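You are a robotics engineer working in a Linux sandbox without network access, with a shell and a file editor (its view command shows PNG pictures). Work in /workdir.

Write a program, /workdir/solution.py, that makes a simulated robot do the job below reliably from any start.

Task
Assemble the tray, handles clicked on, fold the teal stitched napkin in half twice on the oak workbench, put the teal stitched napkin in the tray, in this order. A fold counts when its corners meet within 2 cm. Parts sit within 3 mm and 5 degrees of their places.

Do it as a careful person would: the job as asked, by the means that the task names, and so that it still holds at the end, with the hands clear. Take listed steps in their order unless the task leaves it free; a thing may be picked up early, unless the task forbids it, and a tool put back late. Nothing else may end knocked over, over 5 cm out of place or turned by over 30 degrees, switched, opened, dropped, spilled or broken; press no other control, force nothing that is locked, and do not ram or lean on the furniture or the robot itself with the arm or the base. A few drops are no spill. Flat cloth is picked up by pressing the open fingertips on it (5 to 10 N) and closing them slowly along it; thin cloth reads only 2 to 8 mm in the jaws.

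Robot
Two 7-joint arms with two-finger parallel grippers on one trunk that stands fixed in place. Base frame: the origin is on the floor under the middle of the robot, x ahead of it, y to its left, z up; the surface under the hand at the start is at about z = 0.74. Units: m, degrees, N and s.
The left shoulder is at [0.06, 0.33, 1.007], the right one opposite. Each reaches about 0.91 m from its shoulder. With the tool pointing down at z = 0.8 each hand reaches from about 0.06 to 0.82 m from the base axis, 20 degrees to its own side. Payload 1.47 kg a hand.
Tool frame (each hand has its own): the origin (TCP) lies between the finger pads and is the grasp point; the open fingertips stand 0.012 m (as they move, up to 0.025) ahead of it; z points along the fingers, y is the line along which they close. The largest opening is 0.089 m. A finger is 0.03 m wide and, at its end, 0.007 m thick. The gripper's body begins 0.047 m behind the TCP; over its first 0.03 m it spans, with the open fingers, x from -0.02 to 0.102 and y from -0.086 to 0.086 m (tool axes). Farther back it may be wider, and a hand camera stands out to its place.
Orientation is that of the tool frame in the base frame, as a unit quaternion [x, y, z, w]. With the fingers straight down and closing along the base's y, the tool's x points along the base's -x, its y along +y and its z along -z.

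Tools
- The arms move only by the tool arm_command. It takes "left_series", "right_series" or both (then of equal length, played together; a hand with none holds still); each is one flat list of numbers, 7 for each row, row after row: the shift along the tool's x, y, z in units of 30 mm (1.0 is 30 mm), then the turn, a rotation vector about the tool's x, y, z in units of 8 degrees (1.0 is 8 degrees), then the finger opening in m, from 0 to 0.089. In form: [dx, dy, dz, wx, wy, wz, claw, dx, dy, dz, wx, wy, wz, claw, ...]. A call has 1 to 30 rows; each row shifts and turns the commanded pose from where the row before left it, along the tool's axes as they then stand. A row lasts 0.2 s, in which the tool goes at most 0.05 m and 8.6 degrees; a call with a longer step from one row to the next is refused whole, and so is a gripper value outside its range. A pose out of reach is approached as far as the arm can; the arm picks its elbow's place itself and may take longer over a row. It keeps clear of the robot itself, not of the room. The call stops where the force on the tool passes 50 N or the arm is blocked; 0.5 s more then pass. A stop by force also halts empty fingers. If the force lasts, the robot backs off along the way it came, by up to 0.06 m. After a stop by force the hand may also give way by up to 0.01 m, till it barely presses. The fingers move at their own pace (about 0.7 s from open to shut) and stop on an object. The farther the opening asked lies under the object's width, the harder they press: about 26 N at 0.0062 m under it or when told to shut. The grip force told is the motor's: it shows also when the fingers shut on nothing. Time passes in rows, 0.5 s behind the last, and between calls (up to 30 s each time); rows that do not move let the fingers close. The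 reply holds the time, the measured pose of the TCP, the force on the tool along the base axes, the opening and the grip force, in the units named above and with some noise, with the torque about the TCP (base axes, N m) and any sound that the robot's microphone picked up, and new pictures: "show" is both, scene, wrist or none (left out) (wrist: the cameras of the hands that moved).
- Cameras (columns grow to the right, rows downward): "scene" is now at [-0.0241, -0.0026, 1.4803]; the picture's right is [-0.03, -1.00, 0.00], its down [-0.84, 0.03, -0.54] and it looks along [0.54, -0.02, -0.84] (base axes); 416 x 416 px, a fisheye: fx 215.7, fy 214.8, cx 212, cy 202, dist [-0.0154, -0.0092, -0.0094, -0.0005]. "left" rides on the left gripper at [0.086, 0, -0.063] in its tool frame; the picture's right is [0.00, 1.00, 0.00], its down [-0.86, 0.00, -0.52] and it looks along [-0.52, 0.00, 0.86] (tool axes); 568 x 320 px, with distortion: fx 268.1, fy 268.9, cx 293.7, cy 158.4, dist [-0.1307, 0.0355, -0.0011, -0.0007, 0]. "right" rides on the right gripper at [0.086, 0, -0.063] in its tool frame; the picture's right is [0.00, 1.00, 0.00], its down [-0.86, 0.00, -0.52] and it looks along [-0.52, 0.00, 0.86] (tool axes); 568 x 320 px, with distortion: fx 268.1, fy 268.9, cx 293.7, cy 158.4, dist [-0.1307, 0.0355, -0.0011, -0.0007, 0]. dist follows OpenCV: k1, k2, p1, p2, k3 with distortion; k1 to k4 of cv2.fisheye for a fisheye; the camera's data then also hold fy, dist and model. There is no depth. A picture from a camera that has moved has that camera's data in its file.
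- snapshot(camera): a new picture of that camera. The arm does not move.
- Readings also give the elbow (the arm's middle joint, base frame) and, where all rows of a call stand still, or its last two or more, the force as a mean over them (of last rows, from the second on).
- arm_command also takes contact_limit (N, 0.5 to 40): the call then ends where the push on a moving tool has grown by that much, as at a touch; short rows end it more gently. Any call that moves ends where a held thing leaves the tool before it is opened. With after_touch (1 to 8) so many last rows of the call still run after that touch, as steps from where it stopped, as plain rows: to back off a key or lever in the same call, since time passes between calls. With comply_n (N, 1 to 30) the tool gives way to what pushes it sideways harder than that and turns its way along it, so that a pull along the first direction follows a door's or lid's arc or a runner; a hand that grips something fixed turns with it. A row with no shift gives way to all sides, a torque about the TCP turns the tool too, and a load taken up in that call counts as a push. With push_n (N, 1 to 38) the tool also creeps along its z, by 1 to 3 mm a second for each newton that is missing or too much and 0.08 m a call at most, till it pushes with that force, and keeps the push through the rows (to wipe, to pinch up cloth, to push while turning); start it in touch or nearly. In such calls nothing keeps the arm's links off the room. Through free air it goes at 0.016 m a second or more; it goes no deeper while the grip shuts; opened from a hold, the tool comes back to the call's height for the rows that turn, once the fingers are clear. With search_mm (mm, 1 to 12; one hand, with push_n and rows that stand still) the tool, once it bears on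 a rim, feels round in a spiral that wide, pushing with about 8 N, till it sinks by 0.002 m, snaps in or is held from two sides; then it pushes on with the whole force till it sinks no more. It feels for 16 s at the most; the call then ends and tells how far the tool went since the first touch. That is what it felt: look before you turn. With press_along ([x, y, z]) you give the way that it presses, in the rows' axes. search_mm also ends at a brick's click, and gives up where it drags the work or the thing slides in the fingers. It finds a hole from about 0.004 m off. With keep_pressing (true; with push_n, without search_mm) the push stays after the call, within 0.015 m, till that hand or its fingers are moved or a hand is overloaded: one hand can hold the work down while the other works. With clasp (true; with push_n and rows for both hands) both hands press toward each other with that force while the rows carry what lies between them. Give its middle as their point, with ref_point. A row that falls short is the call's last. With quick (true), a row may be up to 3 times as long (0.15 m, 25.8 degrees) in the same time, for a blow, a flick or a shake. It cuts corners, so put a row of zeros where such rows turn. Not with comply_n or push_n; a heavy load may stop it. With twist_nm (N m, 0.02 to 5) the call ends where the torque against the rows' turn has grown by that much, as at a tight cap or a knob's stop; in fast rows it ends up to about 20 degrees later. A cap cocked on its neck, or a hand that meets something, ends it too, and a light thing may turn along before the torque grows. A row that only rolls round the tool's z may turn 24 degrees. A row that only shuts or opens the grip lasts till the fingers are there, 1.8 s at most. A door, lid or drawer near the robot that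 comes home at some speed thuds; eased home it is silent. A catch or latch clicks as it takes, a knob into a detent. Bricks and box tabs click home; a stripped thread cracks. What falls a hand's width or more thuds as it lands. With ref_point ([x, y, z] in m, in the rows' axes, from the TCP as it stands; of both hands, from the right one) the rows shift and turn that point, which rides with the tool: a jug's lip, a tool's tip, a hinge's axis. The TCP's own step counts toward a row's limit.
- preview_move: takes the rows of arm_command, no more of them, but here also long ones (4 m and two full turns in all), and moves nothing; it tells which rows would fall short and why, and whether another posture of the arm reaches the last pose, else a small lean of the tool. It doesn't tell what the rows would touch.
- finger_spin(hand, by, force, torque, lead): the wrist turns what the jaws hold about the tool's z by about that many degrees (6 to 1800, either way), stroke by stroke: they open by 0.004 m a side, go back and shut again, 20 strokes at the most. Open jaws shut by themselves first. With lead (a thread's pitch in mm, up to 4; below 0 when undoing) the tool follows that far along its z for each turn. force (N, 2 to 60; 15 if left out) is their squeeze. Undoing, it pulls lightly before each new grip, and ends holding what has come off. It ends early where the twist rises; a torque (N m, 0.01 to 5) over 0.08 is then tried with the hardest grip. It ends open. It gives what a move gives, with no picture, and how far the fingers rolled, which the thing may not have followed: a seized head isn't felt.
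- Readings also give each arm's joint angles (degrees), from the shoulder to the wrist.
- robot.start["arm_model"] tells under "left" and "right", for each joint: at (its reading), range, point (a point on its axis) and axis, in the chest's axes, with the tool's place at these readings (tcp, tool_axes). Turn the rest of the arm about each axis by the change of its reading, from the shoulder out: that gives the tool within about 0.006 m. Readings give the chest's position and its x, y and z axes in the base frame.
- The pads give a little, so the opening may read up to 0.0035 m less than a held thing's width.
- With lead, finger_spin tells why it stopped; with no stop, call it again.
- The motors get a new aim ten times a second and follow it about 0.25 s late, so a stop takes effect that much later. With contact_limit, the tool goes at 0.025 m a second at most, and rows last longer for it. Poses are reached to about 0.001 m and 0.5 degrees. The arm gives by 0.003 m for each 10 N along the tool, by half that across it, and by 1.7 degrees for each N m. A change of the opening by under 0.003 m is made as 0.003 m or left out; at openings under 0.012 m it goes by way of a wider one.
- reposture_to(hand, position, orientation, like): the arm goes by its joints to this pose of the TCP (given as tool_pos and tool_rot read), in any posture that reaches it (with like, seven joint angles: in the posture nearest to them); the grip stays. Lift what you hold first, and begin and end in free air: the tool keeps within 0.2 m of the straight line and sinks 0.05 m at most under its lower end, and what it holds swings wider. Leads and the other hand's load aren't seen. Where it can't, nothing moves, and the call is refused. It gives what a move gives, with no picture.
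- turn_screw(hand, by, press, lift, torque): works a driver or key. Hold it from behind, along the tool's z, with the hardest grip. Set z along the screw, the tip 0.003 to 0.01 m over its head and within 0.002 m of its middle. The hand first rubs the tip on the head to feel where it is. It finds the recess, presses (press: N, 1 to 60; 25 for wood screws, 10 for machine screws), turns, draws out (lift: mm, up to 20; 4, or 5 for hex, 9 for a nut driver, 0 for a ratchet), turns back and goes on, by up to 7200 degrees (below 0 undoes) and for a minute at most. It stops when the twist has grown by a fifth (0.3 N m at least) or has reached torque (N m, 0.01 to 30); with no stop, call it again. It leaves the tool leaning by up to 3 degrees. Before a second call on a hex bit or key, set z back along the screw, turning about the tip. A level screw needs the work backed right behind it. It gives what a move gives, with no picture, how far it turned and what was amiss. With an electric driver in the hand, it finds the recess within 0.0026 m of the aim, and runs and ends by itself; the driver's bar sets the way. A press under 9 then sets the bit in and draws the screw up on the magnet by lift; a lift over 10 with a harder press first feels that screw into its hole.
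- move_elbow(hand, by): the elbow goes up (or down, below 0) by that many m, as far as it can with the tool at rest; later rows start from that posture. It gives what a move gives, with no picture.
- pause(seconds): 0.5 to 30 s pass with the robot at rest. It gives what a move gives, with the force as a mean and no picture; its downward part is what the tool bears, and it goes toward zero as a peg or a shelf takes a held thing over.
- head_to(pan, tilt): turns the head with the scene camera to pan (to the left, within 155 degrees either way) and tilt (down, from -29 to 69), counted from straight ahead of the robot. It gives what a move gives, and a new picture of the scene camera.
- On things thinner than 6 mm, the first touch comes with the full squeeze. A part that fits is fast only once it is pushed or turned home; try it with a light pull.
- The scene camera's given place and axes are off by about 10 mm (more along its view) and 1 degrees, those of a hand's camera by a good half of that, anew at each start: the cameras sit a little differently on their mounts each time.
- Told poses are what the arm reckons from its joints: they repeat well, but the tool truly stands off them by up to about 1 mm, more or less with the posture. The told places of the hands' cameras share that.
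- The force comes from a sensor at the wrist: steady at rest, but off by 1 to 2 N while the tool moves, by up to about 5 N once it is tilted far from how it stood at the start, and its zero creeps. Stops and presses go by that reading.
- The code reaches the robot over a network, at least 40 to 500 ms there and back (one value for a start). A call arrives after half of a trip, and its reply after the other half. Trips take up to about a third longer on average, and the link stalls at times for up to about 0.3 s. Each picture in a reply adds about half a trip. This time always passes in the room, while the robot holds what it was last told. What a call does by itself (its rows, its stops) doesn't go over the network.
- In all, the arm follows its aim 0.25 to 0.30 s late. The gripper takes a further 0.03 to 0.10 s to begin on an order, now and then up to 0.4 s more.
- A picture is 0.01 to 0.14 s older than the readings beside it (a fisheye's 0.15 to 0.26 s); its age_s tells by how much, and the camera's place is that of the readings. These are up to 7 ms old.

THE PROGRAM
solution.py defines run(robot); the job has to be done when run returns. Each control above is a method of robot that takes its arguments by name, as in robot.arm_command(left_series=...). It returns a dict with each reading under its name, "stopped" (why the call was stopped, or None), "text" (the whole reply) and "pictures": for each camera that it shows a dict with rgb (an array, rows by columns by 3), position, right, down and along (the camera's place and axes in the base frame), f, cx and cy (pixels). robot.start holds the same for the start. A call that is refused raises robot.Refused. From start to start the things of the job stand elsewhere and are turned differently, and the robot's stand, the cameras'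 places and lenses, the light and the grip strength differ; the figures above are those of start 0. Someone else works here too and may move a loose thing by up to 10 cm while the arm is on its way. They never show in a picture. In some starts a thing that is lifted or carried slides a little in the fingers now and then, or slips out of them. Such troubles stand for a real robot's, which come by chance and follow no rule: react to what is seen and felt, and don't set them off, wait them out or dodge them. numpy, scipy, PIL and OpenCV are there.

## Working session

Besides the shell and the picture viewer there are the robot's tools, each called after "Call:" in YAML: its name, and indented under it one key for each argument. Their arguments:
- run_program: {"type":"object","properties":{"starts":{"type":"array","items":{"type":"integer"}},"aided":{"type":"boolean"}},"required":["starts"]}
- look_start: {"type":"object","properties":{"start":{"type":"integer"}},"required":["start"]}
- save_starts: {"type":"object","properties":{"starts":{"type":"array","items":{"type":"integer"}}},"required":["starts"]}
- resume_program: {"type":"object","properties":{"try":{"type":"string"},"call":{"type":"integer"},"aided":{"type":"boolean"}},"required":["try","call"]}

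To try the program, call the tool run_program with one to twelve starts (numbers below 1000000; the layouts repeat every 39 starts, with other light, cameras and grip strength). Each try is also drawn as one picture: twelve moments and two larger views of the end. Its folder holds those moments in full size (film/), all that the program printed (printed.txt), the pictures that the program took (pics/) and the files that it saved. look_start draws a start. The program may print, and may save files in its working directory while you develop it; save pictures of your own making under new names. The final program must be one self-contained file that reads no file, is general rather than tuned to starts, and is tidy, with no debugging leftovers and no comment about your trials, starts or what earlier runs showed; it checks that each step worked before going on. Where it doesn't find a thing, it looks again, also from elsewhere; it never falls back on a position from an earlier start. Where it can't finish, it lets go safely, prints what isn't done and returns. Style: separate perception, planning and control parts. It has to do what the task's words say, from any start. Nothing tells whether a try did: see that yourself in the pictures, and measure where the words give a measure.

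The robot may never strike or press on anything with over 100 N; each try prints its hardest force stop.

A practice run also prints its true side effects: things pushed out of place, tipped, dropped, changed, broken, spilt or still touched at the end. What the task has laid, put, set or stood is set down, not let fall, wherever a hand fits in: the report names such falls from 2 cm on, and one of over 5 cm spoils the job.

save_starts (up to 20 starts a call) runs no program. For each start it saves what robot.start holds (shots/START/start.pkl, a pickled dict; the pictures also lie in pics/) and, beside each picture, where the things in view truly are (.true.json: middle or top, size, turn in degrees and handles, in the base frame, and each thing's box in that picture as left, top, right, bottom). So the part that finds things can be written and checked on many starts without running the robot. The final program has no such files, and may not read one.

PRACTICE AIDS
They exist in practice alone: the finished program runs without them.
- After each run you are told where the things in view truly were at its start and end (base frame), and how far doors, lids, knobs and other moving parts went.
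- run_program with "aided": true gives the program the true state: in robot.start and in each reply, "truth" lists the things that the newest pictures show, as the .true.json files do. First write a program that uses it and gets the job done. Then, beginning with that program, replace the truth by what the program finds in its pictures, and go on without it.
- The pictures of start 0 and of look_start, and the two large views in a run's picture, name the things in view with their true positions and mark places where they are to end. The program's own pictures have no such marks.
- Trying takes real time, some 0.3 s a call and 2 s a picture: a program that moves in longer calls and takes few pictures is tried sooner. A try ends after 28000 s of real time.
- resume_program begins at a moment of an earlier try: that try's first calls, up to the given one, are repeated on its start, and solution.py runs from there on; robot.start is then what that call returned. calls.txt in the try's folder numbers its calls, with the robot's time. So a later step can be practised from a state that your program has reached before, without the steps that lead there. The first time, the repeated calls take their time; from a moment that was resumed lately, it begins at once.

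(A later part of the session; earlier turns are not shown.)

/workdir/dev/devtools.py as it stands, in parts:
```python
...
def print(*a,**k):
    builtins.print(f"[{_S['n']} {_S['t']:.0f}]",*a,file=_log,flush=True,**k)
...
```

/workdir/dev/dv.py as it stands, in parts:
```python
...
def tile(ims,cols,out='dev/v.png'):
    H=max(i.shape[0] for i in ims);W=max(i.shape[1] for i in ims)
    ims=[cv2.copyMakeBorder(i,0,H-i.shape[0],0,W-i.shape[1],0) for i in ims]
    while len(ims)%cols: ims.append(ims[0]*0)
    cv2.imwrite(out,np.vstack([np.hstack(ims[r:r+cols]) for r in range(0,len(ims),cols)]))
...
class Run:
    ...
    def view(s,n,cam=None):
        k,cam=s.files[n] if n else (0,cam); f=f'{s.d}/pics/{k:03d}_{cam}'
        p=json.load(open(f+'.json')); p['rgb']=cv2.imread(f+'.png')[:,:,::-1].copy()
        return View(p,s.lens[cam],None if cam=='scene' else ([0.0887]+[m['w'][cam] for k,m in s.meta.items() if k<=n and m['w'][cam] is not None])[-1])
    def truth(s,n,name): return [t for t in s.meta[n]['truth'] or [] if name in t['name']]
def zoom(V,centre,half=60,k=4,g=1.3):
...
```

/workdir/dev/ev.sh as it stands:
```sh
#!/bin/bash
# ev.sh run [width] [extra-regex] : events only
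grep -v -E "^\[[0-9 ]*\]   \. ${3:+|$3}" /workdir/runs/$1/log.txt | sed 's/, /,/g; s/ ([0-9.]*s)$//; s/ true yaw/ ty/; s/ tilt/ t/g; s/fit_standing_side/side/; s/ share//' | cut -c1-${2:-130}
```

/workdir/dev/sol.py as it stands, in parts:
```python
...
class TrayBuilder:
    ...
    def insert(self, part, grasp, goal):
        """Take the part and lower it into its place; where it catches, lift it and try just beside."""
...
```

```bash
cd /workdir && dev/ev.sh 038_start9 150 'plan_spot|lower' | awk '{n=substr($1,2)+0; if(n>=60&&n<=320) print}' | cut -c1-120 | grep -v is_home.False; python3 - <<'E'
import json
for l in open('/workdir/runs/038_start9/meta.jsonl'):
    m=json.loads(l)
    if m['truth'] and 150<m['n']<320: print(m['n'],[(t['name'][:2],[round(c*1000) for c in t['centre']],t['yaw'],t['tilt']) for t in m['truth'] if 'side' in t['name'] or 'napkin tray' in t['name']])
E
```

```text
[63 118] < fit_tray 0.99 d [0.2,0.5,-0.2] -0.09 err [0.4,0.6,0.1] ty -90.0 t 0
[66 123] < sound -0.5
[76 135] < fit_tray 0.98 d [-0.2,0.2,0.0] -0.13 err [0.2,0.8,0.1] ty -90.0 t 0
[76 135] < side 1.00 [721.7,-23.0,750.1] yaw 89.9 t 0.0 err [-0.3,0.0,0.1] ty 90.0 t 0
[76 135] < is_home True plain side [1.4,-0.5,-0.0] yaw -0.0 t 0.0
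[80 141] < side 0.98 [637.3,-307.2,746.1] yaw -0.2 t 0.0 err [-0.7,0.8,0.1] ty 0.0 t 0
[80 141] < plan_fitting plain side tip [0.0,0.0,12.2] lean 0 t 0 spare 142 roll -2 58 goal [555.2,-24.1,786.8]
[85 151] < fit_tray 0.96 d [-0.6,0.3,-0.0] -0.12 err [-0.4,1.1,0.1] ty -90.0 t 0
[88 156] < sound 0.3
[98 168] < fit_tray 0.94 d [0.9,-0.5,0.1] -0.17 err [0.5,0.6,0.2] ty -90.0 t 0
[98 168] < side 0.98 [555.1,-21.4,750.2] yaw 89.9 t 0.0 err [0.1,0.6,0.2] ty 90.0 t 0
[98 168] < plan_fitting plain side tip [0.0,0.0,12.2] lean 0 t 0 spare 142 roll 58 58 goal [555.5,-24.2,786.9]
[103 175] < fit_tray 0.95 d [-0.9,0.4,0.0] -0.09 err [-0.4,1.0,0.2] ty -90.0 t 0
[106 180] < sound -0.0
[115 191] < fit_tray 0.94 d [0.9,-0.2,0.0] -0.20 err [0.5,0.7,0.3] ty -90.0 t 0
[115 191] < side 1.00 [555.0,-22.6,750.3] yaw 89.9 t 0.0 err [-0.0,0.4,0.3] ty 90.0 t 0
[115 191] < is_home True plain side [-1.3,-0.6,-0.0] yaw -179.9 t 0.0
[119 197] < side 0.92 [637.1,-169.3,746.3] yaw -0.2 t 0.0 err [-0.9,0.7,0.3] ty 0.0 t 0
[119 197] < plan_fitting notched side tip [0.0,0.0,12.2] lean 0 t 0 spare 27 roll -16 -34 goal [638.8,58.7,786.9]
[124 205] < fit_tray 0.81 d [0.3,0.8,-0.2] -0.03 err [0.9,1.6,0.1] ty -90.0 t 0
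[127 210] < sound 0.2
[134 229] < slide_in True [0. 1. 0.]
[142 238] < fit_tray 0.93 d [-0.3,-0.8,-0.0] -0.13 err [-0.5,0.8,0.0] ty -90.0 t 0
[142 238] < side 0.99 [638.8,58.3,750.0] yaw -0.2 t 0.0 err [-0.2,0.3,0.0] ty 0.0 t 0
[142 238] < is_home True notched side [-0.1,0.5,-0.0] yaw 179.9 t 0.0
[146 243] < side 0.94 [637.5,-260.9,746.0] yaw -0.2 t 0.0 err [-0.5,0.1,0.0] ty 0.0 t 0
[146 243] < plan_fitting notched side tip [0.0,0.0,12.2] lean 0 t 0 spare 104 roll -7 -21 goal [638.3,-107.2,786.7]
[151 251] < fit_tray 0.74 d [0.5,-0.3,-0.1] -0.12 err [0.1,0.5,-0.1] ty -90.0 t 0
[154 256] < sound 0.4
[210 345] Mishap: a notched side did not go home.
[218 357] < side 0.97 [396.2,-203.1,739.9] yaw -0.3 t 0.0 err [-0.8,0.9,-0.1] ty 0.0 t 0
[218 357] < plan_fitting notched side tip [0.0,0.0,12.2] lean 0 t 0 spare 104 roll -21 -21 goal [638.9,-107.5,786.6]
[223 365] < fit_tray 0.55 d [0.7,0.5,0.1] -0.20 err [0.8,-0.0,-0.0] ty -90.0 t 0
[227 371] < fit_tray 0.82 d [0.1,1.5,0.1] -0.31 err [0.2,1.0,-0.0] ty -90.0 t 0
[229 374] < fit_tray 0.56 d [0.5,-0.8,0.1] -0.18 err [0.7,0.2,0.0] ty -90.0 t 0
[233 380] < fit_tray 0.87 d [0.0,-0.3,0.1] -0.27 err [0.3,0.8,0.1] ty -90.0 t 0
[237 388] < sound 0.2
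[287 468] Mishap: a notched side did not go home.
[295 480] < side 0.97 [395.3,-204.1,740.1] yaw -0.7 t 0.0 err [-0.7,0.9,0.1] ty -1.0 t 0
[295 480] < plan_fitting notched side tip [0.0,0.0,12.2] lean 0 t 0 spare 103 roll -21 -21 goal [638.9,-106.2,786.7]
[300 488] < fit_tray 0.62 d [0.7,-0.4,0.1] -0.19 err [1.0,0.4,0.1] ty -90.0 t 0
[303 493] < sound 0.0
[312 506] < fit_tray 0.85 d [-0.0,0.5,0.0] -0.22 err [-0.1,0.9,0.2] ty -90.0 t 0
[312 506] < side 0.96 [639.5,-106.0,750.2] yaw -0.2 t 0.0 err [-0.5,1.0,0.2] ty 0.0 t 1
[312 506] < is_home True notched side [-0.1,0.1,0.0] yaw -0.0 t 0.0
[312 506] < fit_sides None
[318 512] < find_handle [651.5,-140.7,756.1] yaw 110.0 t 103.0 err [-0.2,0.9,-0.9] ty -69.0 t 101
151 [('no', [639, 58, 771], 0.0, 1), ('pl', [722, -25, 767], 90.0, 0), ('no', [638, -87, 832], 0.0, 0), ('pl', [556, -25, 767], 90.0, 0), ('na', [639, -25, 750], -90.0, 0)]
216 [('no', [639, 60, 771], 0.0, 1), ('pl', [723, -24, 767], 90.0, 0), ('no', [397, -204, 761], 0.0, 0), ('pl', [556, -23, 767], 90.0, 0), ('na', [639, -24, 750], -90.0, 0)]
218 [('no', [639, 60, 771], 0.0, 1), ('pl', [723, -24, 767], 90.0, 0), ('no', [397, -204, 761], 0.0, 0), ('pl', [556, -23, 767], 90.0, 0), ('na', [639, -24, 750], -90.0, 0)]
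223 [('no', [639, 60, 771], 0.0, 1), ('pl', [723, -24, 767], 90.0, 0), ('no', [639, -86, 831], 0.0, 0), ('pl', [556, -23, 767], 90.0, 0), ('na', [639, -24, 750], -90.0, 0)]
225 [('no', [639, 60, 771], 0.0, 1), ('pl', [723, -24, 767], 90.0, 0), ('no', [634, -106, 907], 28.0, 25), ('pl', [556, -23, 767], 90.0, 0), ('na', [639, -24, 750], -90.0, 0)]
227 [('no', [639, 60, 771], 0.0, 1), ('pl', [723, -24, 767], 90.0, 0), ('no', [567, 19, 908], 28.0, 25), ('pl', [556, -23, 767], 90.0, 0), ('na', [639, -24, 750], -90.0, 0)]
229 [('no', [639, 60, 771], 0.0, 1), ('pl', [723, -24, 767], 90.0, 0), ('no', [639, -86, 830], 0.0, 0), ('pl', [556, -23, 767], 90.0, 0), ('na', [639, -24, 750], -90.0, 0)]
231 [('no', [639, 60, 771], 0.0, 1), ('pl', [723, -24, 767], 90.0, 0), ('no', [634, -105, 908], 28.0, 25), ('pl', [556, -23, 767], 90.0, 0), ('na', [639, -24, 750], -90.0, 0)]
233 [('no', [639, 60, 771], 0.0, 1), ('pl', [723, -24, 767], 90.0, 0), ('no', [568, 20, 907], 28.0, 25), ('pl', [556, -23, 767], 90.0, 0), ('na', [639, -24, 750], -90.0, 0)]
293 [('no', [640, 60, 771], 0.0, 2), ('pl', [723, -23, 767], 90.0, 0), ('no', [396, -205, 761], -1.0, 0), ('pl', [556, -23, 767], 90.0, 0), ('na', [639, -24, 750], -90.0, 0)]
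295 [('no', [640, 60, 771], 0.0, 2), ('pl', [723, -23, 767], 90.0, 0), ('no', [396, -205, 761], -1.0, 0), ('pl', [556, -23, 767], 90.0, 0), ('na', [639, -24, 750], -90.0, 0)]
300 [('no', [640, 60, 771], 0.0, 2), ('pl', [723, -23, 767], 90.0, 0), ('no', [639, -85, 831], 0.0, 0), ('pl', [556, -23, 767], 90.0, 0), ('na', [639, -24, 750], -90.0, 0)]
310 [('no', [640, 60, 771], 0.0, 0), ('pl', [723, -23, 767], 90.0, 0), ('no', [640, -107, 771], 0.0, 1), ('pl', [557, -23, 767], 90.0, 0), ('na', [640, -24, 750], -90.0, 0)]
312 [('no', [640, 60, 771], 0.0, 0), ('pl', [723, -23, 767], 90.0, 0), ('no', [640, -107, 771], 0.0, 1), ('pl', [557, -23, 767], 90.0, 0), ('na', [640, -24, 750], -90.0, 0)]
314 [('no', [640, 60, 771], 0.0, 0), ('pl', [723, -23, 767], 90.0, 0), ('no', [640, -107, 771], 0.0, 1), ('pl', [557, -23, 767], 90.0, 0), ('na', [640, -24, 750], -90.0, 0)]
316 [('no', [640, 60, 771], 0.0, 0), ('pl', [723, -23, 767], 90.0, 0), ('no', [640, -107, 771], 0.0, 1), ('pl', [557, -23, 767], 90.0, 0), ('na', [640, -24, 750], -90.0, 0)]
318 [('no', [640, 60, 771], 0.0, 0), ('pl', [723, -23, 767], 90.0, 0), ('no', [640, -107, 771], 0.0, 1), ('pl', [557, -23, 767], 90.0, 0), ('na', [640, -24, 750], -90.0, 0)]
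```

```bash
cd /workdir && dev/ev.sh 038_start1 150 'plan_spot|fit_tray|is_home' | awk '{n=substr($1,2)+0; if(n>=160) print}' | cut -c1-140; echo; dev/ev.sh 038_start0 150 'plan_spot|fit_tray|is_home' | awk '{n=substr($1,2)+0; if(n>=128&&n<=225) print}' | cut -c1-140;  echo; dev/ev.sh 038_start26 150 'plan_spot|fit_tray|is_home' | awk '{n=substr($1,2)+0; if(n>=115) print}' | cut -c1-140
```

```text
[161 274] < lower off [1.3,1.2,-0.9]
[167 281] < side 0.95 [590.7,62.5,750.0] yaw -0.1 t 0.0 err [0.7,1.5,0.0] ty 0.0 t 1
[171 286] < side 0.95 [588.3,-259.9,746.0] yaw -0.0 t 0.0 err [0.3,1.1,0.0] ty 0.0 t 0
[171 286] < plan_fitting notched side tip [0.0,0.0,12.2] lean 0 t 0 spare 148 roll -8 -23 goal [590.1,-104.8,786.7]
[179 300] < sound 0.3
[180 302] > lower [-0.2,-0.4,39.3] rot [-0.1  -0.05 -0.06]
[185 315] < slide_in True [0. 1. 0.]
[187 318] < lower off [0.3,-0.3,-0.3]
[193 325] < side 0.97 [591.4,-103.7,749.8] yaw -0.1 t 0.0 err [1.4,1.3,-0.2] ty 0.0 t 1
[193 325] < fit_sides None
[197 330] < find_handle [408.6,-64.1,740.3] yaw 179.7 t 0.4 err [0.7,1.0,0.3] ty -180.0 t 0
[197 330] < plan_fitting None
[197 330] < plan_loose_grasp False w 10.0 op 30.0 tip [-0.0,0.0,4.0] z [-0.01  0.   -1.  ] roll 142
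[208 357] < find_handle [384.7,-138.8,739.7] yaw 167.9 t 1.0 err [1.0,1.2,-0.3] ty -12.0 t 0
[208 357] < plan_fitting None
[208 357] < plan_loose_grasp False w 10.0 op 30.0 tip [-0.1,0.0,4.0] z [-0.02  0.   -1.  ] roll 137
[219 384] < find_handle [385.3,-138.9,740.3] yaw 169.4 t 0.1 err [0.3,1.1,0.3] ty 170.0 t 0
[219 384] < plan_fitting None
[219 384] < plan_loose_grasp False w 10.0 op 30.0 tip [-0.0,0.0,4.0] z [-0.  0. -1.] roll 139
[230 412] < find_handle [384.7,-139.3,740.4] yaw -28.2 t 0.1 err [0.7,0.7,0.4] ty -28.0 t 0
[230 412] < plan_fitting None
[230 412] < plan_loose_grasp False w 10.0 op 30.0 tip [-0.0,0.0,4.0] z [-0.  0. -1.] roll -59
[237 430] Mishap: a handle did not stay in its place.
[243 437] < find_handle [385.6,-138.9,739.7] yaw 169.4 t 0.2 err [0.6,1.0,-0.3] ty -10.0 t 0
[243 437] < plan_fitting None
[243 437] < plan_loose_grasp False w 10.0 op 30.0 tip [-0.0,0.0,4.0] z [-0.  0. -1.] roll 139
[247 449] Mishap: a handle slipped out of the fingers.
[251 456] < find_handle [386.0,-139.0,739.3] yaw 147.0 t 0.7 err [0.2,1.0,-0.7] ty -32.0 t 0
[251 456] < plan_fitting None
[251 456] < plan_loose_grasp False w 10.0 op 30.0 tip [-0.0,0.0,4.0] z [-0.01  0.   -1.  ] roll 117
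[262 484] < find_handle [384.9,-138.4,738.2] yaw 142.1 t 0.7 err [0.1,0.6,-1.8] ty 143.0 t 0
[262 484] < plan_fitting None
[262 484] < plan_loose_grasp False w 44.0 op 64.0 tip [0.0,-0.0,4.0] z [ 0.   -0.01 -1.  ] roll 22
[273 512] < find_handle [385.8,-138.1,737.6] yaw -49.8 t 0.9 err [-0.3,0.7,-2.4] ty -50.0 t 0
[273 512] < plan_fitting None
[273 512] < plan_loose_grasp False w 44.0 op 64.0 tip [0.0,-0.0,4.0] z [ 0.   -0.01 -1.  ] roll 10
[286 538] < find_handle [385.7,-137.8,740.5] yaw -120.7 t 0.5 err [0.6,1.1,0.5] ty -121.0 t 0
[286 538] < plan_fitting None
[286 538] < plan_loose_grasp False w 10.0 op 30.0 tip [0.0,0.0,4.0] z [ 0.01  0.   -1.  ] roll 29
[293 554] Mishap: a handle did not stay in its place.
[297 559] < find_handle [384.2,-139.0,740.2] yaw 5.3 t 0.3 err [0.3,1.0,0.2] ty -174.0 t 0
[297 559] < plan_fitting None
[297 559] < plan_loose_grasp False w 10.0 op 30.0 tip [0.0,0.0,4.0] z [ 0.01  0.   -1.  ] roll -25
[301 570] Mishap: a handle slipped out of the fingers.
[301 570] Stopped: a handle slipped out of the fingers. Not done: clicking the handles on.
[301 570] END

[131 205] < side 0.97 [588.5,-104.4,750.6] yaw 0.2 t 0.0 err [0.5,1.6,0.6] ty 0.0 t 0
[131 205] < fit_sides None
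[135 210] < find_handle [752.0,-346.0,749.7] yaw 50.4 t 104.3 err [0.5,2.1,1.3] ty -130.0 t 97
[135 210] < plan_fitting None
[135 210] < plan_loose_grasp True w 44.0 op 64.0 tip [0.0,7.6,8.9] z [0.   0.97 0.25] roll -39
[140 221] Mishap: the fingers missed a handle.
[144 227] < find_handle [771.6,-382.9,765.6] yaw 14.8 t 103.2 err [4.0,15.1,17.4] ty -121.0 t 97
[144 227] < plan_fitting None
[144 227] < plan_loose_grasp False w 35.5 op 55.5 tip [4.1,0.8,17.7] z [0.98 0.2  0.  ] roll 64
[149 237] Mishap: the fingers missed a handle.
[153 243] < find_handle [767.5,-396.8,749.5] yaw -120.6 t 105.1 err [0.5,2.1,0.8] ty -121.0 t 97
[153 243] < plan_fitting None
[153 243] < plan_loose_grasp True w 44.0 op 64.0 tip [0.0,-7.5,9.0] z [ 0.   -0.97  0.26] roll -25
[161 260] < fit_handle cost 59 0.88 d [0.1,-6.0,1.3] [-2.05,-1.3,0.46] err [-0.4,2.1,-0.0] ty 180.0 t 54
[175 287] < find_handle [369.9,-124.1,739.9] yaw -0.2 t 0.5 err [-0.2,2.1,-0.1] ty 180.0 t 0
[175 287] < plan_fitting handle tip [0.0,0.0,2.9] lean 0 t 0 spare 66 roll -34 -36 goal [587.9,61.8,801.9]
[183 302] < sound 2.5
[184 303] > lower [-0.1,-0.3,23.6] rot [ 0.02  0.03 -0.49]
[186 307] < lower off [0.5,0.2,1.3]
[189 311] ODD {'heard': 'snap'} {'push_n': 20}
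[196 319] < find_handle [589.7,62.9,775.0] yaw 179.6 t 0.5 err [-0.4,1.0,1.0] ty 180.0 t 1
[200 326] < find_handle [471.6,-360.6,754.0] yaw 31.9 t 109.3 err [0.7,1.5,0.1] ty -150.0 t 101
[200 326] < plan_fitting None
[200 326] < plan_loose_grasp True w 44.0 op 64.0 tip [0.0,6.2,9.2] z [0.   0.94 0.34] roll -50
[208 342] < fit_handle cost 33 0.93 d [0.2,5.4,2.5] [6.95,-0.31,1.95] err [0.3,2.4,0.1] ty -180.0 t 50
[214 352] Mishap: a handle slipped out of the fingers.
[220 364] < find_handle [395.3,-148.9,739.4] yaw 179.6 t 1.9 err [-0.2,1.4,-0.6] ty 180.0 t 0
[220 364] < plan_fitting handle tip [0.0,0.0,2.9] lean 0 t 0 spare 146 roll -30 -23 goal [589.9,-103.1,802.3]

[117 223] < side 0.96 [690.0,-56.7,749.6] yaw 0.1 t 0.0 err [0.0,0.3,-0.4] ty 0.0 t 0
[117 223] < fit_sides None
[121 230] < find_handle [759.4,-401.0,746.7] yaw -0.4 t 101.1 err [-0.7,0.3,-0.7] ty 0.0 t 97
[121 230] < plan_fitting None
[121 230] < plan_loose_grasp True w 44.0 op 64.0 tip [0.0,-6.5,8.3] z [ 0.   -0.98  0.19] roll 96
[126 243] Mishap: the fingers missed a handle.
[130 250] < find_handle None
[132 253] < find_handle None
[142 269] < find_handle [830.0,-451.5,747.2] yaw -14.8 t 101.5 err [-0.5,0.4,-0.4] ty -15.0 t 97
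[142 269] < plan_fitting None
[142 269] Mishap: there is no room to grip the handle.
[146 276] < find_handle [830.0,-451.5,746.4] yaw -14.8 t 100.6 err [-0.5,0.4,-0.9] ty -15.0 t 97
[146 276] < plan_fitting None
[146 276] Mishap: there is no room to grip the handle.
[150 283] < find_handle [830.0,-451.5,747.0] yaw 165.3 t 101.0 err [-0.5,0.4,-0.4] ty -15.0 t 97
[150 283] < plan_fitting None
[150 283] Mishap: there is no room to grip the handle.
[150 283] Stopped: there is no room to grip the handle. Not done: clicking the handles on.
[150 283] END
```

```bash
cd /workdir && dev/ev.sh 038_start30 150 | head -n 8; cat dev/t_plan.py | head -n 40; cat > /tmp/a.py <<'E'
import sys; sys.path.insert(0,'dev')
from dv import *
r=Run('038_start30'); print(r.pics[-4:]); ims=[]
for n,_ in r.pics[-2:]:
    t=min(r.truth(n,'handle'),key=lambda t:-t['centre'][1]); print(t)
    im,d=zoom(r.view(n),np.array(t['centre']),70,3); ims.append(im)
tile(ims,2,'v.png')
E
python3 /tmp/a.py
```

```text
[12 23] < calibrate [-0.5,3.8,9.7] [ 0.36  0.53 -0.15] 0.99 err [1.6,0.0,0.4] ty -90.0 t 0 yaw 0.05
[20 40] < calibrate [0.8,-2.0,-1.3] [-0.1   0.19  0.53] 0.99 err [-0.4,1.1,0.9] ty -90.0 t 0 yaw 0.08
[26 47] < find_handle [539.5,-138.4,756.2] yaw 117.0 t 93.0 err [1.4,-1.1,-1.8] ty 118.0 t 89
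[30 53] < find_handle [657.6,-407.4,752.8] yaw -174.9 t 100.4 err [1.0,-0.7,-0.4] ty -174.0 t 97
[30 53] < survey None
[30 53] Mishap: there is no room to grip the handle.
[34 60] < find_handle [539.5,-138.5,756.5] yaw 116.9 t 94.0 err [1.4,-1.0,-1.8] ty 118.0 t 89
[34 60] Mishap: there is no room to grip the handle.
from dv import *
d=ld('shots/0/start.pkl'); R=Reach(d,'right'); L=Reach(d,'left')
for T in[(0.688,0.025)]:
    kit=Kit(Pose([*T,0.74])); print(T)
    hs=[Part('handle',Pose([0.40,-0.06,0.74]),s) for s in Kit.SEATS]
    for p in kit.sides+hs:
        t=time.time(); r=plan_fitting(R,p,kit.pose@p.place,kit.solids(p))
        if r is None: print('  NONE',p.kind); continue
        g,goal=r; print('  ',p.kind,(g.tool(Z*0.0245)*1000).round(),round(angle_between(g.tool.R[:,2],-Z)),round(goal.tilt),round(R.spare(goal@g.tool)*1000),round(R.roll(p.pose@g.tool)),round(R.roll(goal@g.tool)),R.angles(goal@g.tool).round(),round(time.time()-t,1))
        p.pose=kit.pose@p.place; p.fitted=True
kit=Kit(Pose([0.688,-0.025,0.74]))
for yaw in range(0,360,45):
    h=Part('handle',Pose([0.775,-0.45,0.7458],turn(Z,yaw)@turn(X,97))); t=time.time()
    g,ok=plan_loose_grasp(R,h,kit.solids()); print(yaw,ok,g.width,g.opening,(g.tool(Z*fingertip_depth(g.width))*1000).round(1),round(angle_between((h.pose@g.tool).R[:,2],-Z)),round(R.roll(h.pose@g.tool)),round(time.time()-t,1))
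    if ok:
        held,s=plan_handover(h,g,np.array([0.42,-0.06,0.74])); a,b=held@g.tool,held@s.tool
        print('    ',R.allows(a),L.allows(b),R.angles(a).round(),L.angles(b).round(),'floor',clearance(a(gripper_outline(0.064)),kit.solids(),0.1).round(3),clearance(b(gripper_outline(0.03)),kit.solids(),0.1).round(3),'mutual',clearance(a(gripper_outline(0.044)),finger_boxes(b,0.03)+body_boxes(b),0.1).round(4))
[(36, 'right'), (38, 'right'), (40, 'right'), (42, 'right')]
{'name': 'brass handle', 'centre': [0.554, -0.129, 0.757], 'size': [0.044, 0.01, 0.036], 'yaw': 118.0, 'tilt': 89, 'foot_top_z': [0.746, 0.767]}
{'name': 'brass handle', 'centre': [0.554, -0.129, 0.757], 'size': [0.044, 0.01, 0.036], 'yaw': 118.0, 'tilt': 89, 'foot_top_z': [0.746, 0.767]}
```

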